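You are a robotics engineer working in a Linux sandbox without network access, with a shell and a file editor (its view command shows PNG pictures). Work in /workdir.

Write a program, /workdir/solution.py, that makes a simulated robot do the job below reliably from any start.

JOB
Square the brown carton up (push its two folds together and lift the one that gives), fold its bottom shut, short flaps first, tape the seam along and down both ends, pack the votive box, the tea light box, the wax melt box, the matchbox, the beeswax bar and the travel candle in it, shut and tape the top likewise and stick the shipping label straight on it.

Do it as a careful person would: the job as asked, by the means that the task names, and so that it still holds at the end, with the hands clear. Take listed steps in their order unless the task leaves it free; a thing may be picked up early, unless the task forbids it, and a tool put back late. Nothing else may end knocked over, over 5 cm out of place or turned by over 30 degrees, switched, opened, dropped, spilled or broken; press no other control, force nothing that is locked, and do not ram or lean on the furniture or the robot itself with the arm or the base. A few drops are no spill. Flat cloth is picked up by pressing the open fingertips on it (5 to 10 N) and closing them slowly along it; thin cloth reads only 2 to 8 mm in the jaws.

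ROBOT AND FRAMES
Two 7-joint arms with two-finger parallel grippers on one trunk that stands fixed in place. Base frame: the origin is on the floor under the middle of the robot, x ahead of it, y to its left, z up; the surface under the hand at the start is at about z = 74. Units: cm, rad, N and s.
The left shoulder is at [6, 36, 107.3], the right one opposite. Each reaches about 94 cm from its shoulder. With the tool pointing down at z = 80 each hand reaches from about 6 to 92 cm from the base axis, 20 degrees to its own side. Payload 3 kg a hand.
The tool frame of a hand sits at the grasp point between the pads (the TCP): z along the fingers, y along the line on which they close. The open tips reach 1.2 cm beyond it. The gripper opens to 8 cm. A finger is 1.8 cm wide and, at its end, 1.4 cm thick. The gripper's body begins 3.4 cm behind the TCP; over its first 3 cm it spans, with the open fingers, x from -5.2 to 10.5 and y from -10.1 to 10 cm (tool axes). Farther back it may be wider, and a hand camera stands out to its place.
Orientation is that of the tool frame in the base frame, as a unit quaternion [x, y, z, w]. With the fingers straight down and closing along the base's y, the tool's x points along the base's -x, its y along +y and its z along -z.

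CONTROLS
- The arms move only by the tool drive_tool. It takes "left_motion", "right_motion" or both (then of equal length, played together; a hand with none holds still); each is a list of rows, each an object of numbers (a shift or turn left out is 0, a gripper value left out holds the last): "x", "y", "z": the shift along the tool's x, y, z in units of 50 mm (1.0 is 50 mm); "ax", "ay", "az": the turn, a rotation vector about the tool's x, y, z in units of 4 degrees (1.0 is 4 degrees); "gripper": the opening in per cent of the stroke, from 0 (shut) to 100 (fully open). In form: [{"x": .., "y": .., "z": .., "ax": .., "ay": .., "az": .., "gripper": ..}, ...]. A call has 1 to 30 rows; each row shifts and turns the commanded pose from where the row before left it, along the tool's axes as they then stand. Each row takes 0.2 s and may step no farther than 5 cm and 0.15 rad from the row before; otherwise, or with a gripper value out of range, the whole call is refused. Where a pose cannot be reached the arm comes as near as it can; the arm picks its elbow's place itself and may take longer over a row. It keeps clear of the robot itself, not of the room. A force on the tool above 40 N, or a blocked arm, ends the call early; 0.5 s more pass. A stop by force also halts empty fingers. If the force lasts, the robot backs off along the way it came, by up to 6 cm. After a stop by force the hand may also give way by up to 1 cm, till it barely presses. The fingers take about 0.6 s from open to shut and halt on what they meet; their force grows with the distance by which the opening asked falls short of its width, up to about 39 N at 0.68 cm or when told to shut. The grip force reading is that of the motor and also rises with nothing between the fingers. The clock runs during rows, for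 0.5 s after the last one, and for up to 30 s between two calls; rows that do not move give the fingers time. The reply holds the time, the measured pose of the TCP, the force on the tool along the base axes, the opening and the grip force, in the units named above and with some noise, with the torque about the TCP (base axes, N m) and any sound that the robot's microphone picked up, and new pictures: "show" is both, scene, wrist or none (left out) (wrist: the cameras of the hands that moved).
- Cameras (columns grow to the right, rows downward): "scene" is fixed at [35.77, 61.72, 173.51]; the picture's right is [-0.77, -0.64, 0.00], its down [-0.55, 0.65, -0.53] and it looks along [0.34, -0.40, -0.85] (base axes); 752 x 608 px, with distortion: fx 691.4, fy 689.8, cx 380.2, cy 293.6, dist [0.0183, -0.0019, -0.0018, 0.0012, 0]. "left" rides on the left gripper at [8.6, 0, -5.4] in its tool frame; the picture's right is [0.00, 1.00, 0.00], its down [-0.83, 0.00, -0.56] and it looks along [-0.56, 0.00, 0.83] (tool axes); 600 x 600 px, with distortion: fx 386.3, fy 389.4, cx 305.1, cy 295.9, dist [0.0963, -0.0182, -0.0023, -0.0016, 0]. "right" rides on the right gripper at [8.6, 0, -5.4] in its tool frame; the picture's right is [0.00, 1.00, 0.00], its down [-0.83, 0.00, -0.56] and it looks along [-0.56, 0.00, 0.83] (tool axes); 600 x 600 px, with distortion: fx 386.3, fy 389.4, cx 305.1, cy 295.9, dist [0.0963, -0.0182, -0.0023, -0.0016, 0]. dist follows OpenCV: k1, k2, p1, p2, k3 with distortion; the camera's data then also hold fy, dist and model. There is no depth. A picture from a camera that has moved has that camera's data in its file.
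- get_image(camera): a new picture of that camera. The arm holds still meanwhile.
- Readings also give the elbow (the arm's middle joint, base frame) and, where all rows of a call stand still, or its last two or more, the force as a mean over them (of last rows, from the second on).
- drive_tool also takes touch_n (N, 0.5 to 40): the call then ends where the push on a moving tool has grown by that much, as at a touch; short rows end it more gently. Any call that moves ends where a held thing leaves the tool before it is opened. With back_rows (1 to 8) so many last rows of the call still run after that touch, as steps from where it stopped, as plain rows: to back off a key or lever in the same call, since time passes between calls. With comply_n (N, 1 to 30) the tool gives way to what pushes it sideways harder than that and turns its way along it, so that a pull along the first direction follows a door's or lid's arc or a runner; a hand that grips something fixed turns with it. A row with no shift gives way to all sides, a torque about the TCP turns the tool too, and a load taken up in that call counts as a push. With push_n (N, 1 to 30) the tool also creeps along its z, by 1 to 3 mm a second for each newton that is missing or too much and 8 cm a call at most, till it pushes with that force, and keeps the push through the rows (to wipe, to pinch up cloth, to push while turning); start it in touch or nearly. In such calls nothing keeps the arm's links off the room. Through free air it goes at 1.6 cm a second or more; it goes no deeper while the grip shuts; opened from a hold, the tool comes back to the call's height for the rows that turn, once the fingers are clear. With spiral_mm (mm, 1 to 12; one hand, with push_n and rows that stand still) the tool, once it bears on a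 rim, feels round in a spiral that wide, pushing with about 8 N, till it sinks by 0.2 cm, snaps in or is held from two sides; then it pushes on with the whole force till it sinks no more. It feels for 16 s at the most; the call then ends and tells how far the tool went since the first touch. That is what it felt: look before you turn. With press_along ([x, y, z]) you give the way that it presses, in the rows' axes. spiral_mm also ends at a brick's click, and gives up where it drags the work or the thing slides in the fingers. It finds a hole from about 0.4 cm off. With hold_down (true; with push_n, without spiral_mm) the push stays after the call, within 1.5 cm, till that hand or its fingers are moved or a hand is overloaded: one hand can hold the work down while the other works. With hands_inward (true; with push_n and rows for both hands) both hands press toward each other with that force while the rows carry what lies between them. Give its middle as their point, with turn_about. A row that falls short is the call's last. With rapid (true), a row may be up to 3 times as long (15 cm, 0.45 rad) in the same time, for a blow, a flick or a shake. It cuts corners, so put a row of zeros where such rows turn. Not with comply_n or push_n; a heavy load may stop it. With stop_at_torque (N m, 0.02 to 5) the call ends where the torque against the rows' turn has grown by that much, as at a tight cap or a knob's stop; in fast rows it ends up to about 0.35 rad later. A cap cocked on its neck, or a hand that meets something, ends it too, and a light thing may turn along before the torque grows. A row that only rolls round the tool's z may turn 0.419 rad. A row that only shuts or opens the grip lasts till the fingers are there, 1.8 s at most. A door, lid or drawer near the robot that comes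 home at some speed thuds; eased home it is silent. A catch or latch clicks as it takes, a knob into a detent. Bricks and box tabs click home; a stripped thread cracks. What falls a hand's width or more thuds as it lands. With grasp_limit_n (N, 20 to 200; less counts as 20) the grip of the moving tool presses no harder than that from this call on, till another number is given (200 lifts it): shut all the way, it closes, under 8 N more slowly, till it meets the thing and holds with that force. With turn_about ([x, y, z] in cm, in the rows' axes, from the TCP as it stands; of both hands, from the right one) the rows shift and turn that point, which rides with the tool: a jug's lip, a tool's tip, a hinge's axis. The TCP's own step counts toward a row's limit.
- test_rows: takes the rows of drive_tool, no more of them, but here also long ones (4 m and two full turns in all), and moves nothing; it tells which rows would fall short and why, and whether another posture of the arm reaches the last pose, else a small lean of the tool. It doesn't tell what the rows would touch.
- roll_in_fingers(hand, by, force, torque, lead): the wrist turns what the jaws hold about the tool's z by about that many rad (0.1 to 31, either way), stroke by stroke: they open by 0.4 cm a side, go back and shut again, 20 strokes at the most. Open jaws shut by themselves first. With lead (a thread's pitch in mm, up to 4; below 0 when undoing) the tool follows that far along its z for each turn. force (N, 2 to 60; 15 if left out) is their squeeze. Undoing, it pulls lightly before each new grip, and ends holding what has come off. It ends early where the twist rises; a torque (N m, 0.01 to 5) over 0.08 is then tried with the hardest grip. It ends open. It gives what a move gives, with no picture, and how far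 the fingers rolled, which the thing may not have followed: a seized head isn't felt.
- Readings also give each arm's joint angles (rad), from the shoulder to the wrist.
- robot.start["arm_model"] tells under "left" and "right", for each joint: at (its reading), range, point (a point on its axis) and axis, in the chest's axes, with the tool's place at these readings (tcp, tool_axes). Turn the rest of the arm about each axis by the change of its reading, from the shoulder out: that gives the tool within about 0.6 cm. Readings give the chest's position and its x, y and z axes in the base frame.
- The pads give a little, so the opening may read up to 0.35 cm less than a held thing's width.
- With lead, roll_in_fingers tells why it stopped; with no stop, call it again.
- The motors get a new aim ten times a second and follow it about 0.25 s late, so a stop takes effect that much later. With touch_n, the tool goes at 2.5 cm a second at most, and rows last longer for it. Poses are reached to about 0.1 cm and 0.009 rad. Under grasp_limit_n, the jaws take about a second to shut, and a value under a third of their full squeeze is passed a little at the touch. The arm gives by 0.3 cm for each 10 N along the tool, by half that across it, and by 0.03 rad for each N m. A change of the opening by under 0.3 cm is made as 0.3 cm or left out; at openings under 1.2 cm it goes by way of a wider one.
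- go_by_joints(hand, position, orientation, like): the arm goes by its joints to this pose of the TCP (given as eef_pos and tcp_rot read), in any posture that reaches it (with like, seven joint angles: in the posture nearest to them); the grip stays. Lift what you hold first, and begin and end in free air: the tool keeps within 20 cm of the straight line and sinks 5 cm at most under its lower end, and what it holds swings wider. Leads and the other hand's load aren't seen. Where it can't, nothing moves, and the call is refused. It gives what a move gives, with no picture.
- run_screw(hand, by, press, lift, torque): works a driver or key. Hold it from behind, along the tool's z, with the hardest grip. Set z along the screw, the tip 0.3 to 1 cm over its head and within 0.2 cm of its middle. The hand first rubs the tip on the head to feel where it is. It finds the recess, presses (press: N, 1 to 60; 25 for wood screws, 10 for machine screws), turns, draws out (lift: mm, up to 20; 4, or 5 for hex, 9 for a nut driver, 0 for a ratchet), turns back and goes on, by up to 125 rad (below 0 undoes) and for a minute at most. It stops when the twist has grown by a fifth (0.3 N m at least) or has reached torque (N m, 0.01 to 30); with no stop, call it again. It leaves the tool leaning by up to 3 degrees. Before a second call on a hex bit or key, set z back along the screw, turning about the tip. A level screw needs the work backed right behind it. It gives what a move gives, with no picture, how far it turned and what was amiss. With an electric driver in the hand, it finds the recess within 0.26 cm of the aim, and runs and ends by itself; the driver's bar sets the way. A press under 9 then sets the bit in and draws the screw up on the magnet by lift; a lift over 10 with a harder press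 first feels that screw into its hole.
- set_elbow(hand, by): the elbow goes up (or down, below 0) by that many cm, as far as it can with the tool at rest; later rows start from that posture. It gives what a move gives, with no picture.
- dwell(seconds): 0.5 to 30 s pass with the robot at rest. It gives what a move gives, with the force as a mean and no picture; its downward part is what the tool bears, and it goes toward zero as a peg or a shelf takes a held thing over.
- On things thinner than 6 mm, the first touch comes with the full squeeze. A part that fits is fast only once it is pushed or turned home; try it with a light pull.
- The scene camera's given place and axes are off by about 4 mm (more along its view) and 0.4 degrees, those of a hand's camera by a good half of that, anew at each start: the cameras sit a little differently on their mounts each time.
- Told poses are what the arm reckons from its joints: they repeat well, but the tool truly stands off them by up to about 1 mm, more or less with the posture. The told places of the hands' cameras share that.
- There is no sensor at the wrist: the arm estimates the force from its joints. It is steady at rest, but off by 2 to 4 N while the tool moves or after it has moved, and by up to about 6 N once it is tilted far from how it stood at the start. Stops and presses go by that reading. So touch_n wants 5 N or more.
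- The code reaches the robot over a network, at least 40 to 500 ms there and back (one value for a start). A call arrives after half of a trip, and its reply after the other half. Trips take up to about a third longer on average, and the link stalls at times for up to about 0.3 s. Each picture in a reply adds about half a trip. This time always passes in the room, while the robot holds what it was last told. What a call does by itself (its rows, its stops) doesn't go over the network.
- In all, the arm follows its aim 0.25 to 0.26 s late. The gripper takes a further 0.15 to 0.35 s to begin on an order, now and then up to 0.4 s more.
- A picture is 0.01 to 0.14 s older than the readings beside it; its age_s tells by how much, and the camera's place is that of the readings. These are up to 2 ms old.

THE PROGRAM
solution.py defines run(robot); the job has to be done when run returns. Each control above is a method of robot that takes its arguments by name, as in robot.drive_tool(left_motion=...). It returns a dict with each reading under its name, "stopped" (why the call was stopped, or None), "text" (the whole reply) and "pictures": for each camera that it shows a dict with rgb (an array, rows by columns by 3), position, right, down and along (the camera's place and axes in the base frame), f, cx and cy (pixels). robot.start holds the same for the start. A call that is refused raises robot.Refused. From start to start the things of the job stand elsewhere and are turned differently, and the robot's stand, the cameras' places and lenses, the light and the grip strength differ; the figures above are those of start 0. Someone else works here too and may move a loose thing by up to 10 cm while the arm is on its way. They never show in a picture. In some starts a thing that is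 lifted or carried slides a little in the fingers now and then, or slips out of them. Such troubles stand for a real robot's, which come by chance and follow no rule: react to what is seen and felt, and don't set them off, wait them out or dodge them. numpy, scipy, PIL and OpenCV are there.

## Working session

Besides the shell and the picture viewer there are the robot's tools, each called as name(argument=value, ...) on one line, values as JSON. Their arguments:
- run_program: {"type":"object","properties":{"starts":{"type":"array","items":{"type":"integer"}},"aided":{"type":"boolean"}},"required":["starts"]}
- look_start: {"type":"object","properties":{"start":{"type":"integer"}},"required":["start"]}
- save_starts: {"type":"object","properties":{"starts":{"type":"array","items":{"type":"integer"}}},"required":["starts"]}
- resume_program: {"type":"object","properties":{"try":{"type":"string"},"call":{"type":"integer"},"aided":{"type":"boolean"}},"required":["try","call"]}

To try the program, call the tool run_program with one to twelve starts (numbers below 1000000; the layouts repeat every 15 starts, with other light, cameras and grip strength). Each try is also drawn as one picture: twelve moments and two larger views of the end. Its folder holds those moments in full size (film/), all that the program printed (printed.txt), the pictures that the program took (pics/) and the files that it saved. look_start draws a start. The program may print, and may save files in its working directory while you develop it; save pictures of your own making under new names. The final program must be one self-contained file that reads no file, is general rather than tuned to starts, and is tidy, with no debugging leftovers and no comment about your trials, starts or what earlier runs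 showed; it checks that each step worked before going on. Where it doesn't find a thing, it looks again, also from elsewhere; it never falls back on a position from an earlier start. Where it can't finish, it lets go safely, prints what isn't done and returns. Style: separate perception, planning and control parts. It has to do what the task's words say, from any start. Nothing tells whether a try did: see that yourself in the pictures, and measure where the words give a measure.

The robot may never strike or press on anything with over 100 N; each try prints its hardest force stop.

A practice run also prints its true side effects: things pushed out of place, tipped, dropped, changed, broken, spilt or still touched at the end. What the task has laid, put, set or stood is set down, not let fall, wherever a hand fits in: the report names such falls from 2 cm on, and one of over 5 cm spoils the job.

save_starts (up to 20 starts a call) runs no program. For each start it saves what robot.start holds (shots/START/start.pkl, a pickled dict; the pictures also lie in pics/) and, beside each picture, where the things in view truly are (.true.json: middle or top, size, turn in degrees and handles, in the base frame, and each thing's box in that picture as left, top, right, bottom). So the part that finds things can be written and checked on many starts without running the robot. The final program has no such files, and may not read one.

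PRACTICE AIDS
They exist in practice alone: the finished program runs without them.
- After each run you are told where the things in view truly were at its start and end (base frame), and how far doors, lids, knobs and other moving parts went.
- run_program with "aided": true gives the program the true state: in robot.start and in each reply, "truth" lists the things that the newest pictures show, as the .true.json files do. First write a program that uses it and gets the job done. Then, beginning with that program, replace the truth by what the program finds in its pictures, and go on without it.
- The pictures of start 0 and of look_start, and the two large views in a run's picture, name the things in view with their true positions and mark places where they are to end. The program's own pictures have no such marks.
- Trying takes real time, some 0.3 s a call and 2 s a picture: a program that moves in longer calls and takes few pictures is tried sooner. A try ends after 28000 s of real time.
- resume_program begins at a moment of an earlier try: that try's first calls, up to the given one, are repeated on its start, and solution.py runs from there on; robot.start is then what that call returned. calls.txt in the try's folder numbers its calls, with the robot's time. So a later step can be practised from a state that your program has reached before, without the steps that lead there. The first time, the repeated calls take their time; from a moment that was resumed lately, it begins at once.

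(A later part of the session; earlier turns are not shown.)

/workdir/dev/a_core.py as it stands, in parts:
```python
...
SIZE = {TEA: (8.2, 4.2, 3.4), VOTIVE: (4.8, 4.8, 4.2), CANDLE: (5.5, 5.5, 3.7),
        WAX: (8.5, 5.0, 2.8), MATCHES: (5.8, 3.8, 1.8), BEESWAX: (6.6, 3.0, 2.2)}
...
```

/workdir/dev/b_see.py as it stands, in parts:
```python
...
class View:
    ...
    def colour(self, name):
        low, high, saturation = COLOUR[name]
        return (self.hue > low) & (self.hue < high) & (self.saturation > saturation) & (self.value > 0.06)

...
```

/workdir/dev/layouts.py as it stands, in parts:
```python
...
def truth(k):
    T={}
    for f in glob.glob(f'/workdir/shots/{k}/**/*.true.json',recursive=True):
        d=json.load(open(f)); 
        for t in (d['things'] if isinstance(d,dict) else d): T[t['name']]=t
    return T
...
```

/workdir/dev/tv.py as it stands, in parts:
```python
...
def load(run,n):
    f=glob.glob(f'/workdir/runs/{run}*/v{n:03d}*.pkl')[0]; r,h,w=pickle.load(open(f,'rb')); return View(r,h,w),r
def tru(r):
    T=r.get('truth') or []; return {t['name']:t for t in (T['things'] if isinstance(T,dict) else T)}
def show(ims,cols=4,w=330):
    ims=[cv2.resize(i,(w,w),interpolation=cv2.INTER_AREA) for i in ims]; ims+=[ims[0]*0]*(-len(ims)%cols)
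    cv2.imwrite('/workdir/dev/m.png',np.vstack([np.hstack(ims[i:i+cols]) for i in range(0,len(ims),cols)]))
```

```bash
cd /workdir; cat dev/b_see.py; for k in 0 2 6 9; do echo; echo "== $k"; cat runs/062_start$k/log.txt; done
```

```text
from a_core import *  #D


# ======================================================================================================================
# Perception: colour masks from the hand cameras, and silhouettes of the models fitted to them
# ======================================================================================================================

# Range of hue and least saturation, once the table has been balanced to grey.
COLOUR = {TEA: (195, 228, 0.2), VOTIVE: (250, 295, 0.17), WAX: (100, 160, 0.17), MATCHES: (-18, 16, 0.3),
          BEESWAX: (34, 58, 0.55), CANDLE: (34, 58, 0.55), "card": (20, 46, 0.3), "red": (-18, 16, 0.5), "tape": (16, 38, 0.67)}


def reported_pose(reply, hand):
    return Pose(reply[hand + "_eef_pos"], Rotation.from_quat(reply[hand + "_tcp_rot"]).as_matrix())


def grown(mask, pixels):
    """The mask dilated by so many pixels, or eroded where that is below zero."""
    kernel = cv2.getStructuringElement(cv2.MORPH_ELLIPSE, (2 * abs(pixels) + 1,) * 2)
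    return (cv2.dilate if pixels > 0 else cv2.erode)(mask.astype(np.uint8), kernel) > 0


def blobs(mask, least=60):
    """Convex outlines of the mask's connected parts, largest first."""
    contours = cv2.findContours(mask.astype(np.uint8), cv2.RETR_EXTERNAL, cv2.CHAIN_APPROX_SIMPLE)[0]
    return [cv2.convexHull(c) for c in sorted(contours, key=cv2.contourArea, reverse=True) if cv2.contourArea(c) > least]


class View:
    """One picture of a hand camera, undistorted and balanced against the table's colour `white`."""

    def __init__(self, reply, hand, white=None):
        picture = reply["pictures"][hand]
        self.lens = np.array([[picture["f"], 0, picture["cx"]], [0, picture.get("fy", picture["f"]), picture["cy"]], [0, 0, 1]])
        self.camera = Pose(picture["position"], np.column_stack([picture[axis] for axis in ("right", "down", "along")]))
        rgb = cv2.undistort(np.ascontiguousarray(picture["rgb"]), self.lens, np.array(picture.get("dist", [0] * 5), float))
        rgb = cv2.GaussianBlur(rgb.astype(np.float32), (0, 0), 1.0)
        self.shape = rgb.shape[:2]
        self.pixels = np.dstack(np.meshgrid(np.arange(self.shape[1]), np.arange(self.shape[0])))
        self.ground = self.on_level(self.pixels, TABLE)
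        frame = np.pad(np.zeros(np.subtract(self.shape, 8), bool), 4, constant_values=True)
        self.hidden = frame | grown(self.draw([part for h in HANDS for part in self._robot_parts(reply, h, h == hand)]), 7)
        self.white = self._table_colour(rgb) if white is None else white
        hue, self.saturation, self.value = cv2.split(cv2.cvtColor((rgb / self.white).astype(np.float32), cv2.COLOR_RGB2HSV))
        self.hue = (hue + 40) % 360 - 40

    @staticmethod
    def _robot_parts(reply, hand, own):
        pose, boxes = reported_pose(reply, hand), hand_boxes(reply[hand + "_gripper_width"])
        if own:
            return [pose.carry(box(*corners)) for corners in boxes[3:]]
        link = box((-7, -7, -7), (7, 7, 7))
        forearm = np.vstack([pose.at(0, 0, -21) + link, reply[hand + "_elbow"] + link])
        return [pose.carry(box(*corners)) for corners in (*boxes, ((-5, -5, -26), (5, 5, -11)))] + [forearm]

    def _table_colour(self, rgb):
        greyish = rgb.min(axis=2) > 0.7 * rgb.max(axis=2)
        return np.median(rgb[self.over_table(TABLE) & greyish & ~self.hidden], axis=0)

    def project(self, points):
        local = self.camera.local(points)
        depth = np.maximum(local[:, 2], 1.0)
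        return local[:, :2] / depth[:, None] * self.lens.diagonal()[:2] + self.lens[:2, 2], depth

    def on_level(self, pixels, z):
        """Where the rays through the pixels meet a level plane."""
        plane = (np.asarray(pixels, float) - self.lens[:2, 2]) / self.lens.diagonal()[:2]
        rays = plane @ self.camera.R[:, :2].T + self.camera.R[:, 2]
        return self.camera.p + rays * (z - self.camera.p[2]) / np.minimum(rays[..., 2:], -0.02)

    def over_table(self, z):
        """The pixels that show the working part of the table, for things of about that height."""
        x, y = np.moveaxis(self.on_level(self.pixels, z)[..., :2], -1, 0)
        return (self.ground[..., 0] > TABLE_EDGE - 3) & (x < 98) & (y > -62) & (y < 78)

    def fill(self, outlines):
        mask = np.zeros(self.shape, np.uint8)
        for outline in outlines:
            cv2.fillConvexPoly(mask, cv2.convexHull(np.round(outline).astype(np.int32)), 1)
        return mask > 0

    def draw(self, parts):
        return self.fill([self.project(part)[0] for part in parts if self.camera.local(part)[:, 2].max() > 1])

    def colour(self, name):
        low, high, saturation = COLOUR[name]
        return (self.hue > low) & (self.hue < high) & (self.saturation > saturation) & (self.value > 0.06)

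    def middle(self, mask, z):
        return self.on_level(self.pixels[mask].mean(axis=0), z)


class Sighting:
    """The mask of a thing in a view, with each pixel's signed distance from the mask's edge."""

    def __init__(self, view, mask, hidden=False):
        self.view, self.mask, self.hidden = view, mask, view.hidden | hidden
        outside, inside = (cv2.distanceTransform(m.astype(np.uint8), cv2.DIST_L2, 5) for m in (~mask, mask))
        self.field = cv2.GaussianBlur(np.clip(outside - inside + mask - 0.5, -150, 150).astype(np.float32), (0, 0), 1.0)

    def outline(self, parts):
        """Visible points of the parts' silhouette, as weights on their corners."""
        corners = self.view.project(np.vstack(parts))[0]
        weights, first = [], 0
        for part in parts:
            hull = first + cv2.convexHull(corners[first:first + len(part)].astype(np.float32), returnPoints=False).ravel()
            for a, b in zip(hull, np.roll(hull, 1)):
                count = min(int(np.linalg.norm(corners[a] - corners[b]) / 7 + 0.7), 200)
                shares = (np.arange(count) + 0.5) / max(count, 1)
                weights.append(np.zeros((count, len(corners))))
                weights[-1][:, a], weights[-1][:, b] = shares, 1 - shares
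            first += len(part)
        weights = np.vstack(weights)
        unseen = self.hidden | grown(self.view.draw(parts), -2)
        column, row = np.clip(np.round(weights @ corners), 0, np.subtract(self.view.shape[::-1], 1)).astype(int).T
        return weights[~unseen[row, column]]

    def overlap(self, parts):
        """How well a single part covers the mask, from 0 to 1; lower where much of it is out of sight."""
        drawn, seen = self.view.draw(parts), ~self.hidden
        whole = cv2.contourArea(cv2.convexHull(self.view.project(parts[0])[0].astype(np.float32))) + 1
        return (drawn & self.mask & seen).sum() / (((drawn | self.mask) & seen).sum() + 1) * min((drawn & seen).sum() / whole / 0.7, 1)

    def misses(self, parts, outline):
        """How far outside the mask each point of the outline lies, in cm."""
        corners, depth = self.view.project(np.vstack(parts))
        pixels = map_coordinates(self.field, (outline @ corners).T[::-1], output=float, order=1, mode="nearest")
        return pixels * (outline @ depth) / self.view.lens[0, 0]


def fit(model, guess, spread, sightings, scales=(2.5, 1.0, 0.4, 0.15)):
    """The values near `guess` for which the silhouette of model(values) fits best, and the share of it that fits."""
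    guess, spread = np.array(guess, float), np.array(spread, float)
    values = guess

    def misses(trial):
        parts = model(trial)
        return np.concatenate([sighting.misses(parts, outline) for sighting, outline in zip(sightings, outlines)])

    def residuals(change):
        miss = misses(guess + change * spread)
        return scale * np.r_[np.sign(miss) * np.sqrt(np.log1p((miss / scale) ** 2)), 1.5 * change]

    for scale in scales:
        outlines = [sighting.outline(model(values)) for sighting in sightings]
        if sum(map(len, outlines)) < 12:
            return guess, 0.0
        values = guess + spread * least_squares(residuals, (values - guess) / spread, max_nfev=12, ftol=1e-4).x
    return values, float(np.mean(np.abs(misses(values)) < 0.35))


def best_fit(model, guesses, spread, sightings, enough=0.85):
    """Fit from one guess after the other, until one fits well enough."""
    best = guesses[0], 0.0
    for guess in guesses:
        best = max(best, fit(model, guess, spread, sightings), key=lambda result: result[1])
        if best[1] > enough:
            break
    return best


def card_sighting(view, covers):
    """Card and the tape on it. The floor has about the same colour, so outlines against it are left out, as against `covers`."""
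    mask = grown(grown(view.colour("card"), -1), 3)
    return Sighting(view, grown(mask, -2), (view.ground[..., 0] < TABLE_EDGE) | grown(view.draw(covers), 4))


def nearby(values):
    """A guess, and others around it for a thing that may have been moved."""
    offsets = [(0, 0, 0)] + [(7 * cos(a), 7 * sin(a), 0) for a in range(0, 360, 60)] + [(0, 0, -20), (0, 0, 20)]
    return [np.r_[np.add(values[:3], offset), values[3:]] for offset in offsets]


def find_flat_carton(views):
    """A first guess of the flat carton from the largest patches of plain card."""
    points = []
    for view in views:
        plain = grown(view.colour("card") & ~view.colour("tape") & (view.ground[..., 0] > TABLE_EDGE) & view.over_table(TABLE), -4)
        points += [view.on_level(outline[:, 0], TABLE + 1) for outline in blobs(plain, 5000)]
    if not points:
        return None
    (x, y), (width, height), angle = cv2.minAreaRect(np.vstack(points)[:, :2].astype(np.float32))
    yaw = wrap(angle + (90 if width > height else 0), 180)
    return LyingCarton(*(np.array([x, y]) - (LONG - SHORT) / 2 * heading(yaw + 90)[:2]), yaw, 2)


def fit_lying_carton(views, guess, covers=(), flat=False):
    sightings = [card_sighting(view, covers) for view in views]
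    guesses = nearby(guess.values)
    guesses[1:1] = [[*guess.values[:3], skew] for skew in (() if flat else (2, 25, 50, 85))]
    values, quality = best_fit(lambda v: LyingCarton(*v).parts(), guesses, [6, 6, 15, 0.1 if flat else 20], sightings, 0.72)
    return LyingCarton(*values), quality


def fit_standing_carton(views, guess, covers=()):
    sightings = [card_sighting(view, covers) for view in views]
    guesses = nearby(guess.values)
    guesses[1:1] = [guess.with_flaps(*flaps).values for flaps in ((0, 0), (78, 0), (78, 40), (90, 90), (78, -58), (0, -58))]
    values, quality = best_fit(lambda v: StandingCarton(guess.upright, *v).parts(), guesses, [6, 6, 15, 4, 12, 12, 12, 12], sightings, 0.7)
    return StandingCarton(guess.upright, *values), quality


def agreement(views, parts, covers):
    """The share of the parts' visible outline that lies on an edge of card; 1 where too little of it shows to tell."""
    sightings = [card_sighting(view, covers) for view in views]
    misses = np.concatenate([sighting.misses(parts, sighting.outline(parts)) for sighting in sightings])
    return float(np.mean(np.abs(misses) < 0.9)) if len(misses) > 25 else 1.0


def good_masks(view, name, hidden):
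    """Patches of a good's colour, with the print and the glare on them filled in."""
    low, high = COLOUR[name][:2]
    strong = grown(grown(view.colour(name), -1), 1) & ~view.hidden & ~hidden
    pale = (view.hue > low - 8) & (view.hue < high + 8) & (view.saturation > 0.1) & (view.saturation < 0.35) & (view.value > 1.15)
    for outline in blobs(grown(grown(strong | pale | (view.saturation < 0.12) & (view.value > 1.55), 2), -2)):
        mask = view.fill([outline])
        if (mask & strong).sum() > 0.15 * mask.sum():
            yield mask


def fit_good(view, name, level=TABLE, covers=()):
    """Every place in the view where the good fits, as (pose, quality), the best first; `covers` may hide it."""
    shape, hidden, found = good_shape(name), view.draw(covers), []

    def model(values):
        return [Pose.level(*values[:2], level, values[2]).carry(shape)]

    for mask in good_masks(view, name, hidden):
        x, y, _ = view.middle(mask, level + SIZE[name][2] / 2)
        if not (48 < x < 100 and -62 < y < 80 and 0.3 < mask.sum() / (view.draw(model([x, y, 0])).sum() + 1) < 2):
            continue
        sighting = Sighting(view, mask, hidden)
        for yaw in {CANDLE: [0], VOTIVE: [0, 45]}.get(name, [0, 60, 120]):
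            values, share = fit(model, [x, y, yaw], [3, 3, 90], [sighting], (1.0, 0.5, 0.25, 0.12))
            found.append((Pose.level(*values[:2], level, values[2]), sighting.overlap(model(values)) * (1 + share) / 2))
    return sorted(found, key=lambda place: -place[1])


def find_goods(view, names, covers=()):
    """The goods that stand on the table in this view. Two of them share a colour, so each patch goes to the better fit."""
    places = [(quality, name, pose) for name in names for pose, quality in fit_good(view, name, covers=covers) if quality > 0.62]
    found = {}
    for _, name, pose in sorted(places, key=lambda place: -place[0]):
        if name not in found and all(np.linalg.norm(pose.p - other.p) > 2.8 for other in found.values()):
            found[name] = pose
    return found


def fit_gun(views, guess=None):
    sightings = [Sighting(view, grown(grown(view.colour("red") | view.colour("tape"), 2), -2)) for view in views]
    guesses = [] if guess is None else [[*guess.p[:2], guess.yaw]]
    for view in views:
        reds = [view.middle(view.fill([outline]), GUN_LEVEL + 2) for outline in blobs(view.colour("red") & view.over_table(GUN_LEVEL), 300)[:4]]
        for hub, handle in ((a, b) for a in reds for b in reds if 7 < np.linalg.norm(a - b) < 16):
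            yaw = bearing(hub - handle) - 11
            guesses.append([*(hub - rot(Z, yaw) @ GUN_ROLL.mean(axis=0))[:2], yaw])
    if not guesses:
        return None, 0.0

    def model(values):
        return [Pose.level(*values[:2], GUN_LEVEL, values[2]).carry(part) for part in (GUN_HANDLE, GUN_ROLL)]

    values, quality = best_fit(model, guesses, [5, 5, 20], sightings, 0.75)
    return Pose.level(*values[:2], GUN_LEVEL, values[2]), quality


def fit_label(view, level=LABEL_LEVEL):
    """The label, as the patch of its size that is much whiter than what lies around it."""
    best, whiteness = (None, 0.0), view.value * (1 - view.saturation)

    def model(values):
        return [Pose.level(*values[:2], level, values[2]).carry(LABEL)]

    for brightness in (1.35, 1.2, 1.1, 1.55, 0.95):
        bright = (view.value > brightness) & (view.saturation < 0.22) & view.over_table(level) & ~view.hidden
        for outline in blobs(grown(grown(grown(grown(bright, -1), 1), 6), -6), 1500)[:4]:
            mask = view.fill([outline])
            x, y, _ = view.middle(mask, level)
            size = mask.sum() / (view.draw(model([x, y, 0])).sum() + 1)
            if not 0.6 < size < 1.4 or np.median(whiteness[grown(mask, 8) & ~grown(mask, 3)]) > 0.65 * np.median(whiteness[mask]):
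                continue
            sighting = Sighting(view, mask)
            for yaw in (-30, 30):
                values, share = fit(model, [x, y, yaw], [3, 3, 60], [sighting], (1.0, 0.5, 0.25, 0.12))
                label = Pose.level(*values[:2], level, wrap(values[2], 180))
                best = max(best, (label, share * sighting.overlap(model(values))), key=lambda result: result[1])
        if best[1] > 0.85:
            break
    return best

== 0

[0] find: gun e-0.3,-0.1,1 q0.80; C@13 q0.85 70.0,4.6,23,2 e0.0,-0.0,-0,-0; 
[14] lay: 
[14] square: C@18 q0.80 70.1,4.4,23,0 e0.1,-0.2,0,-2; confirm 1.00; !34 raise_fold<open_folds: stopped in row 15 (right hand): the force on the tool passed its limit at 42 N (the readings are from after the stop); the command; 
FAILED@34 stopped in row 15 (right hand): the force on the tool passed its limit open_up:1684 open_folds:1084 raise_fold:1063 move:985;  L[59.9,16.7,75.7]F[1,-1,0]w0.0 R[72.2,-11.2,91.3]F[2,0,1]w0.0; 
== 2

[0] find: gun e-0.1,0.2,1 q0.83; C@14 q1.00 70.9,6.1,14,2 e-0.1,-0.1,-0,-0; 
[15] lay: mat e0.2,0.1,0; down mat -0.07 F1 w3.8; 
[33] square: C@37 q1.00 70.9,6.1,14,1 e-0.1,-0.1,-0,-1; drag [-10.   3.]; C@46 q0.99 61.5,8.8,13,1 e-0.2,-0.0,0,-1; confirm 1.00; !62 raise_fold<open_folds: stopped in row 14 (right hand): the force on the tool passed its limit at 43 N (the readings are from after the stop); the command; 
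FAILED@62 stopped in row 14 (right hand): the force on the tool passed its limit open_up:1684 open_folds:1084 raise_fold:1063 move:985;  L[58.0,19.6,75.6]F[1,1,2]w0.0 R[64.7,-8.6,91.3]F[0,0,2]w0.7; 
== 6

[0] find: gun e0.1,0.3,1 q0.78; C@14 q0.90 64.0,14.5,3,2 e0.3,0.3,-1,-0; 
[15] lay: tea e-0.0,0.0,-1; 
FAILED@18 things are not where they were near the tea light box make_reachable:1612 move_good:1595;  L[81.1,66.9,82.6]F[2,-1,0]w8.0 R[44.1,-36.0,110.0]F[0,0,-1]w8.0; 
== 9

[0] find: gun e0.2,-0.3,0 q0.86; C@13 q0.23 68.7,26.3,18,2 e-7.0,26.9,16,-0; !16 jump<look<find_carton<survey: go_by_joints was refused: it found no way there; nothing moved; !17 jump: stopped in row 3 (right hand): the force on the tool passed its limit at 40 N (the readings are from after the stop) (hand on the ; 
FAILED@17 stopped in row 3 (right hand): the force on the tool passed its limit  survey:1667 find_carton:1520 look:1462 jump:1027 swing:1010 travel:997;  L[46.9,46.8,107.8]F[0,-1,0]w8.0 R[47.1,29.2,108.2]F[1,-2,-1]w8.0; 
```

```bash
cd /workdir; sed -n 1080,1088p solution.py; tail -22 runs/062_start0/calls.txt | cut -c1-260; ls runs/062_start0 runs/062_start0/film; cat dev/tv.py dev/mont.py
```

```text
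    arms.move(LEFT, *[upright.turned(axis, -tilt, upright.at(-0.9, 0, TIP)).shifted(max(0, 1.8 * sin(tilt) - 0.25) * Z - 1.2 * sin(tilt) * across)
                      for tilt in sweep(0, 28, 4)])
    raise_fold(48, 80, 8)
    raise_fold(80, 92)
    raise_fold(92, 44)
    arms.drive({LEFT: [arms.aim[LEFT].shifted(2 * across + 6 * Z)], RIGHT: [arms.aim[RIGHT].shifted(6 * Z - 3 * across)]}, step=2)


def set_creases(arms, carton, confirm):
13 12.2 s get_image
14 14.2 s go_by_joints
15 15.2 s go_by_joints
16 15.4 s get_image
17 17.2 s go_by_joints
18 17.4 s get_image
19 20.9 s drive_tool
20 21.1 s get_image
21 21.4 s get_image
22 23.5 s drive_tool
23 25.0 s drive_tool
24 26.3 s drive_tool
25 29.4 s drive_tool
26 33.0 s drive_tool
27 35.1 s drive_tool
28 38.2 s drive_tool
29 39.3 s drive_tool
30 42.0 s drive_tool
31 44.0 s drive_tool
32 47.9 s drive_tool
33 49.8 s drive_tool
34 53.4 s drive_tool
runs/062_start0:
calls.txt
film
film.png
log.txt
pics
printed.txt
solution.py
state0.pkl
state14.pkl
v003l.pkl
v005r.pkl
v007r.pkl
v009l.pkl
v011l.pkl
v013r.pkl
v016l.pkl
v018r.pkl
v020l.pkl
v021r.pkl
what0.pkl
what14.pkl

runs/062_start0/film:
00_0s.png
01_5s.png
02_10s.png
03_15s.png
04_21s.png
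05_26s.png
06_26s.png
07_33s.png
08_38s.png
09_44s.png
10_50s.png
11_53s.png
import sys,pickle,glob
from b_see import *
from tsee import overlay
def load(run,n):
    f=glob.glob(f'/workdir/runs/{run}*/v{n:03d}*.pkl')[0]; r,h,w=pickle.load(open(f,'rb')); return View(r,h,w),r
def tru(r):
    T=r.get('truth') or []; return {t['name']:t for t in (T['things'] if isinstance(T,dict) else T)}
def show(ims,cols=4,w=330):
    ims=[cv2.resize(i,(w,w),interpolation=cv2.INTER_AREA) for i in ims]; ims+=[ims[0]*0]*(-len(ims)%cols)
    cv2.imwrite('/workdir/dev/m.png',np.vstack([np.hstack(ims[i:i+cols]) for i in range(0,len(ims),cols)]))
import sys,cv2,numpy as np
# usage: mont.py cols width files...
cols=int(sys.argv[1]); W=int(sys.argv[2]); ims=[]
for f in sys.argv[3:]:
    crop=None
    if ':' in f: f,c=f.split(':'); crop=[int(v) for v in c.split(',')]
    im=cv2.imread(f)
    if crop: im=im[crop[1]:crop[3],crop[0]:crop[2]]
    im=cv2.resize(im,(W,int(im.shape[0]*W/im.shape[1])),interpolation=cv2.INTER_AREA if W<im.shape[1] else cv2.INTER_CUBIC)
    cv2.putText(im,f.split('/')[-1][:-4],(3,14),0,0.45,(0,255,255),1); ims.append(im)
rows=[]
for i in range(0,len(ims),cols):
    r=ims[i:i+cols]; H=max(x.shape[0] for x in r); o=np.zeros((H,W*cols,3),np.uint8)
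    for k,x in enumerate(r): o[:x.shape[0],k*W:(k+1)*W]=x
    rows.append(o)
cv2.imwrite('/workdir/dev/m.png',np.vstack(rows))
```

```bash
cd /workdir; python dev/mont.py 3 460 runs/062_start0/film/0{7,8,9}_*.png runs/062_start0/film/1*.png; sed -n 1084p solution.py; grep -n "open_folds" -A28 dev/steps.py | head -5; grep -n "^def " dev/steps.py | head -50
```

```text
    raise_fold(92, 44)
13:def open_folds(arms, hinge, axis, lane=0.0, slide=0.0):
14-    """hinge: middle of the crease between front and right wall; axis: along the tube, bottom to top."""
15-    across = np.cross(Z, axis)
16-    base = hinge * [1, 1, 0] + lane * axis
17-    stop = Pose(base + (LONG + 1.5) * across + (TABLE + TIP + 0.1) * Z, tool_axes(-Z, across), 0)
8:def sweep(start, end, step):
13:def open_folds(arms, hinge, axis, lane=0.0, slide=0.0):
49:def hook_pose(hinge, axis, angle, sink=0.0):
62:def set_creases(arms, hinge, axis, angle):
90:def stand_up(arms, hinge, axis, angle, place):
109:def on_flap(crease, inward, R, angle, reach):
116:def fold_short_flaps(arms, rim):
137:def shut_long_flaps(arms, rim, rest=0):
180:def gun_pose(roller, travel, slope):
186:def take_gun(arms, gun):
197:def tape_seam(arms, top):
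259:def hold_left_flap(arms, top):
269:def turn_over(arms, top, place):
305:def flare_long_flaps(arms, rim, angle):
333:def hand_gap(pose, jaw, points):
344:def good_points(name, good):
352:def grip_on(name, tilt, offset=0.0, turn=0.0):
363:def square_turns(name):
367:def judge_grip(pose, obstacles):
374:def packing_grip(name, good, obstacles):
386:def fetching_grip(name, good, obstacles):
402:def above(pose, height=101.0):
406:def pick(arms, name, good, grip):
424:def set_down(arms, name, goal):
431:def pack(arms, name, good, grip, floor):
448:def return_gun(arms, grasp, top):
460:def label_axes(forward, pitch):
464:def take_label(arms, label):
476:def stick_label(arms, top):
```

View /workdir/dev/m.png

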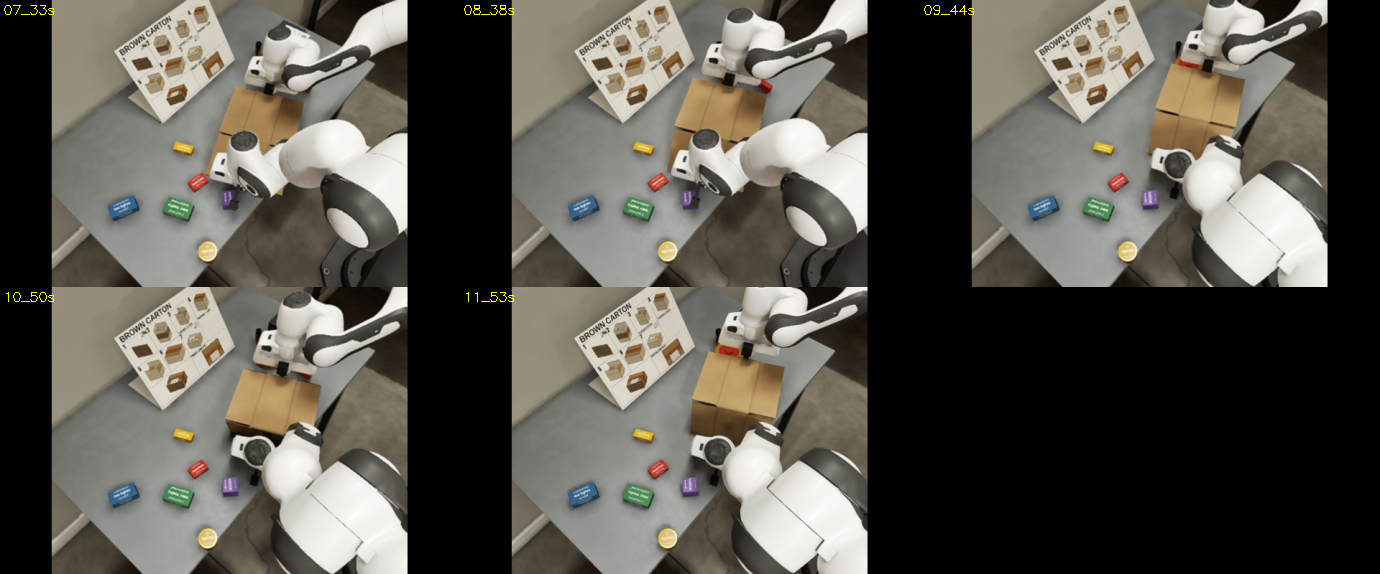

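```bash
cd /workdir/dev; cat tsee.py | head -40; python - <<'E'
from tv import *
ims=[]
for n in (3,5,7,9,11,13):
    try: v,r=load('062_start9',n)
    except Exception as e: print(n,e); continue
    h=[k for k in r['pictures']][0]
    im=cv2.undistort(np.ascontiguousarray(r['pictures'][h]['rgb']),v.lens,np.array(r['pictures'][h]['dist'],float))[...,::-1].copy()
    m=v.colour('card'); 
    cs=cv2.findContours(m.astype(np.uint8),cv2.RETR_LIST,cv2.CHAIN_APPROX_SIMPLE)[0]; cv2.drawContours(im,cs,-1,(255,0,255),1)
    ims.append(im); print(n,h,v.white.round(), tru(r).get('brown carton',{}).get('centre'))
show(ims,3,440)
E
```

```text
import sys,pickle,time
from b_see import *
from layouts import truth
def overlay(view,parts,rgb=None,mask=None):
    im=cv2.cvtColor(np.dstack([(view.hue%360),view.saturation,view.value*150]).astype(np.float32),cv2.COLOR_HSV2BGR).clip(0,255).astype(np.uint8)
    im[view.hidden]//=2
    for m,c in ((mask,(255,0,255)),(view.draw(parts) if parts else None,(0,255,0))):
        if m is not None: cv2.drawContours(im,cv2.findContours(m.astype(np.uint8),cv2.RETR_LIST,cv2.CHAIN_APPROX_NONE)[0],-1,c,1)
    return im
if __name__=='__main__':
  E={}
  for k in range(35):
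    s=pickle.load(open(f'../shots/{k}/start.pkl','rb')); T={**truth(k%15),**truth(k)}
    V=[View(s,h) for h in HANDS]; t0=time.time(); o=[]
    g=find_flat_carton(V); c,q=fit_lying_carton(V,g,True); t=T['brown carton']; e=c.hinge+11*c.across-t['centre']
    E.setdefault('carton',[]).append([e[0],e[1],wrap(c.values[2]-t['yaw']-90),q,k])
    gun,q=fit_gun(V[1:]); t=T.get('red tape gun')
    if t and gun: E.setdefault('gun',[]).append([*(gun.p[:2]-t['centre'][:2])@gun.R[:2,:2],wrap(gun.yaw-t['yaw']),q,k])
    lab,q=fit_label(V[1]); t=T['shipping label']
    if lab and q>0.5: E.setdefault('label',[]).append([*(lab.p[:2]-t['centre'][:2]),wrap(lab.yaw-t['yaw']-90),q,k])
    for n in SIZE:
        f=fit_good(V[0],n); t=T[n]
        if V[0].hidden[V[0].draw([Pose.level(*t['centre'][:2],74,t['yaw']).carry(good_shape(n))])].mean()>0.15: continue
        p,q=f[0] if f else (Pose.level(0,0,0,0),0)
        E.setdefault(n,[]).append([*(p.p[:2]-t['centre'][:2]),0 if n==CANDLE else wrap(p.yaw-t['yaw'],90 if n==VOTIVE else 180),q,k])
  print('time',time.time()-t0)
  for n,a in E.items():
    a=np.array(a); bad=(np.abs(a[:,:3])>[.7,.7,5]).any(1); g=a[~bad]
    print(n,len(a),*(("mean",g[:,:3].mean(0).round(2),"sd",g[:,:3].std(0).round(2),"q",np.percentile(g[:,3],[0,50]).round(2)) if len(g) else ()),"bad",bad.sum(),a[bad].round(1).tolist()[:5])
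3 left [127. 127. 127.] [72.4, 9.9, 74.2]
5 right [138. 139. 136.] [72.4, 9.9, 74.2]
7 right [138. 139. 136.] [72.4, 9.9, 74.2]
9 left [127. 127. 127.] [72.4, 9.9, 74.2]
11 left [127. 127. 127.] [72.4, 9.9, 74.2]
13 right [138. 139. 136.] [72.4, 9.9, 74.2]
```

View /workdir/dev/m.png

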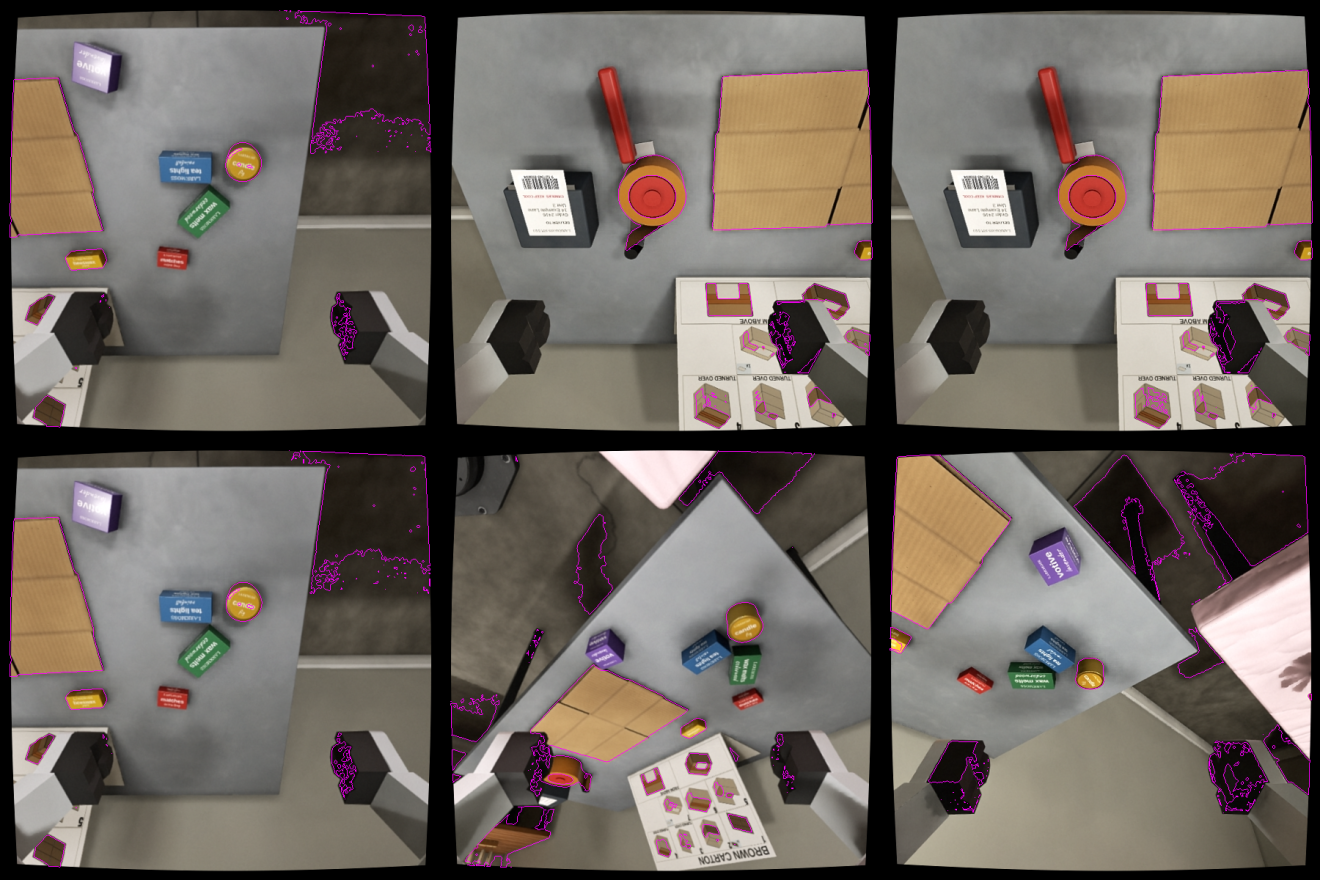

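```bash
cd /workdir/dev; cat layouts.py mock.py tplan.py; python - <<'E'
from tv import *
from layouts import truth
# table edges + goods distance over saved starts
for k in range(35):
    T={**truth(k%15),**truth(k)}
    d={n:np.linalg.norm(np.array(T[n]['centre'][:2])-[6,36]) for n in SIZE}
    c=T['brown carton']['centre']
    print(k,'C',np.round(c[:2]).tolist(),round(T['brown carton']['yaw']+90),'far',round(max(d.values())),end=' | ' if k%3<2 else '\n')
E
```

```text
import json,glob,numpy as np,cv2,math
def truth(k):
    T={}
    for f in glob.glob(f'/workdir/shots/{k}/**/*.true.json',recursive=True):
        d=json.load(open(f)); 
        for t in (d['things'] if isinstance(d,dict) else d): T[t['name']]=t
    return T
if __name__=='__main__':
    S=2.6; tiles=[]
    col={'votive':(160,40,140),'tea':(200,110,20),'wax':(40,150,40),'matchbox':(30,30,220),'beeswax':(0,220,240),'travel':(60,160,200),'red':(0,90,255),'label':(60,60,60),'shipping':(255,255,255),'leaflet':(230,230,230)}
    for k in range(15):
        im=np.full((int(75*S),int(135*S),3),170,np.uint8); P=lambda x,y:(int((78-y)*S),int((120-x)*S))
        for y in range(-50,80,10): cv2.line(im,P(45,y),P(120,y),(150,150,150) if y else (90,90,90),1)
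        for x in range(50,120,10): cv2.line(im,P(x,-57),P(x,78),(150,150,150),1)
        T=truth(k)
        def box(c,yaw,u0,u1,v0,v1,color,th=-1):
            a=math.radians(yaw); u=np.array([math.cos(a),math.sin(a)]); v=np.array([-u[1],u[0]])
            cv2.drawContours(im,[np.array([P(*(np.array(c[:2])+u*p+v*q)) for p,q in((u0,v0),(u1,v0),(u1,v1),(u0,v1))])],0,color,th)
        c=T['brown carton']; box(c['centre'],c['yaw'],-11,27,-13.1,13.1,(90,130,170),1)
        for n,t in T.items():
            w=n.split()[0]
            if w=='red':
                box(t['centre'],t['yaw'],-15.3,-2.3,-2.8,-0.6,col[w]); box(t['centre'],t['yaw'],-1.5,9.1,-4.4,6.2,col[w]); box(t['centre'],t['yaw'],9,15.3,-6.2,-2,col[w])
            elif w in col and 'size' in t: s=t['size']; box(t['centre'],t['yaw'],-s[0]/2,s[0]/2,-s[1]/2,s[1]/2,col[w])
        cv2.putText(im,str(k),(3,14),0,0.5,(0,0,0),1); tiles.append(im)
    tiles.append(np.zeros_like(im))
    cv2.imwrite('/workdir/dev/m.png',np.vstack([np.hstack(tiles[i:i+4]) for i in range(0,16,4)]))
"""Dry run of solution.py: kinematic robot, perception replaced by nominal answers; prints reach problems."""
import sys,os,pickle,types,numpy as np
from layouts import truth
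os.makedirs('/tmp/mock',exist_ok=True); os.chdir('/tmp/mock')
G={}; exec(compile(open('/workdir/solution.py').read(),'solution.py','exec'),G); globals().update({k:v for k,v in G.items() if k[0]!='_'})
k=int(sys.argv[1]); T={**truth(k+15),**truth(k)}; S=pickle.load(open(f'/workdir/shots/{k}/start.pkl','rb'))
if 'DBG' in G: G['DBG'].update(resume=None,until=None); G['say']=G['keep']=G['tlog']=G['rep']=G['cmp_flat']=G['cmp_carton']=G['see_packed']=lambda *a,**k:None
class R:
    Refused=type('Refused',(Exception,),{}); start=S; n=0; t=0
    P={h:reported_pose(S,h) for h in HANDS}; w={h:8 for h in HANDS}
    def reply(s):
        s.n+=1; r=dict(stopped=None,text='heard: rip, snap',pictures=S['pictures'])
        for h in HANDS: r.update({h+'_eef_pos':s.P[h].p,h+'_tcp_rot':Rotation.from_matrix(s.P[h].R).as_quat(),h+'_force':[0,0,0],h+'_torque':[0,-s.n*0.2,0],h+'_gripper_width':s.w[h],h+'_elbow':S[h+'_elbow']})
        return r
    def check(s,h):
        import traceback
        sp,ro=spare_reach(h,s.P[h]),wrist_roll(h,s.P[h]); f=[t.name for t in traceback.extract_stack()][-7:-3]
        if sp<0.5 and (h,f[0],f[1]) not in seen: seen.add((h,f[0],f[1])); print(' reach',h,f,s.P[h].p.round(),round(sp,1))
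    def drive_tool(s,**a):
        for h in HANDS:
            for r in a.get(h+'_motion',[]):
                d=np.array([r[c] for c in 'xyz'])*5; v=np.array([r['a'+c] for c in 'xyz'])*np.radians(4); assert np.linalg.norm(d)<=5 and np.linalg.norm(v)<=.15
                s.P[h]=s.P[h]*Pose(d,Rotation.from_rotvec(v).as_matrix()); s.check(h)
                if 'gripper' in r:
                    s.w[h]=r['gripper']/12.5
                    if not r['gripper']: s.w[h]=2.2 if h==RIGHT else SIZE[G['cur']][1] if 'cur' in G else 0
        s.t+=0.8+0.2*len(a.get('left_motion') or a['right_motion']); return s.reply()
    def go_by_joints(s,hand,position,orientation,like): s.P[hand]=Pose(position,Rotation.from_quat(orientation).as_matrix()); s.check(hand); s.t+=3; return s.reply()
    def get_image(s,camera): s.n+=1; return dict(text='',pictures=S['pictures'])
    def test_rows(s,**a): return dict(text='')
    def dwell(s,seconds): return s.reply()
seen=set(); t=T['brown carton']; yaw=t['yaw']+90; c0=LyingCarton(*(np.array(t['centre'])-11*heading(yaw+90))[:2],yaw,2)
g=T.get('red tape gun',dict(centre=[74,-22],yaw=5)); gun=Pose.level(*g['centre'][:2],GUN_LEVEL,g['yaw']); lab=Pose.level(*T['shipping label']['centre'],T['shipping label']['yaw']+90)
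goods={n:Pose.level(*T[n]['centre'][:2],74,T[n]['yaw']) for n in SIZE}
G.update(View=lambda *a:types.SimpleNamespace(white=1),find_flat_carton=lambda v:c0,fit_lying_carton=lambda v,g,*a,**k:(g,1),fit_standing_carton=lambda v,g,*a,**k:(g,1),
  agreement=lambda *a:1,fit_gun=lambda *a:(gun,1),fit_label=lambda v,z=None:(lab if z is None else Pose.level(63,5.5,z,0),1),find_goods=lambda v,names,*a,**k:{n:goods[n] for n in names})
exec(open('/workdir/dev/mock_extra.py').read())
J=G['Job']; pk,mv=J.pick,J.move_good
def pick(s,name,*a): G['cur']=name; return pk(s,name,*a)
def move(s,name,grip,place): mv(s,name,grip,place); goods[name]=place
J.pick,J.move_good=pick,move
r=R(); G['run'](r); print(r.n,'calls',round(r.t),'s')
import time,pickle
from c_plan import *
from b_see import *
from layouts import truth
for k in range(15):
    T={**truth(k+15),**truth(k)}; t=T['brown carton']; yaw=t['yaw']+90
    c=LyingCarton(*(np.array(t['centre'])-11*heading(yaw+90))[:2],yaw,2)
    g=T.get('red tape gun')
    if g: gun=Pose.level(*g['centre'][:2],GUN_LEVEL,g['yaw'])
    else: gun,q=fit_gun([View(pickle.load(open(f'../shots/{k}/start.pkl','rb')),RIGHT)]); gun=gun if q>0.5 else Pose.level(74,-22,GUN_LEVEL,5)
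    goods={n:Pose.level(*T[n]['centre'][:2],74,T[n]['yaw']) for n in SIZE}
    def obs(skip=None,extra=[]): return cloud([p.carry(good_shape(n)) for n,p in goods.items() if n!=skip]+[gun.carry(p) for p in GUN_PARTS]+extra)
    t0=time.time(); G=cloud([gun.carry(p) for p in GUN_PARTS]); st=plan_station(gun,G); o=f"{k} st{st.p[1]:.0f}"
    C=cloud(StandingCarton(True,*st.p[:2],0,90,0,-58,0,-58).parts()); now=np.vstack([G,cloud(c.parts())])
    for i in range(7):
        aw=awkward_goods(goods,C)
        if not aw: break
        try: n,gr,pl=plan_fetch(aw,goods,now,np.vstack([C,cloud(c.shifted(4*c.across).parts())]))
        except Failed as e: o+=str(e); break
        P=goods[n]*gr; mer=judge_grip(P,np.vstack([now,goods_cloud(goods,n)]))
        o+=f" {n[:3]}:{mer:.1f} t{math.degrees(math.asin(gr.R[2,0])):.0f}r{math.degrees(math.asin(gr.R[2,1])):.0f}o{np.linalg.norm(gr.p[:2]):.0f}j{gr.jaw-SIZE[n][1]:.1f}>{pl.p[0]:.0f},{pl.p[1]:.0f}"; goods[n]=pl
    t1=time.time(); m,room,lane=plan_lane(c,obs()); o+=f" | room {room:.1f}"
    if room<0.7: by=plan_drag(c,obs()); c=c.shifted(by); m,room,lane=plan_lane(c,obs()); o+=f" drag {by[:2]} {room:.1f}"
    by=plan_opening_shift(c,obs()); m=c.shifted(by,35)
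    print(o.split('|')[0],f"{t1-t0:.0f}s"); (o,f"lane {lane:.0f} by {by[:2].round()} hinge {m.hinge[:2].round()} {t1-t0:.0f}s {time.time()-t1:.0f}s")
0 C [66.0, 15.0] 23 far 80 | 1 C [73.0, 18.0] 0 far 80 | 2 C [68.0, 17.0] 14 far 81
3 C [71.0, 9.0] 9 far 85 | 4 C [72.0, 8.0] -7 far 87 | 5 C [73.0, 18.0] 0 far 87
6 C [63.0, 25.0] 4 far 87 | 7 C [68.0, 6.0] 7 far 82 | 8 C [71.0, 9.0] 2 far 87
9 C [72.0, 10.0] 2 far 87 | 10 C [73.0, 18.0] 0 far 87 | 11 C [73.0, 13.0] 0 far 81
12 C [73.0, 9.0] -8 far 89 | 13 C [64.0, 15.0] 8 far 87 | 14 C [70.0, 6.0] -5 far 89
15 C [66.0, 15.0] 23 far 80 | 16 C [73.0, 18.0] 0 far 80 | 17 C [68.0, 17.0] 14 far 81
18 C [71.0, 9.0] 9 far 85 | 19 C [72.0, 8.0] -7 far 87 | 20 C [73.0, 18.0] 0 far 87
21 C [63.0, 25.0] 4 far 87 | 22 C [68.0, 6.0] 7 far 82 | 23 C [71.0, 9.0] 2 far 87
24 C [72.0, 10.0] 2 far 87 | 25 C [73.0, 18.0] 0 far 87 | 26 C [73.0, 13.0] 0 far 81
27 C [73.0, 9.0] -8 far 89 | 28 C [64.0, 15.0] 8 far 87 | 29 C [70.0, 6.0] -5 far 89
30 C [66.0, 15.0] 23 far 80 | 31 C [73.0, 18.0] 0 far 80 | 32 C [68.0, 17.0] 14 far 81
33 C [71.0, 9.0] 9 far 85 | 34 C [72.0, 8.0] -7 far 87 | 
```

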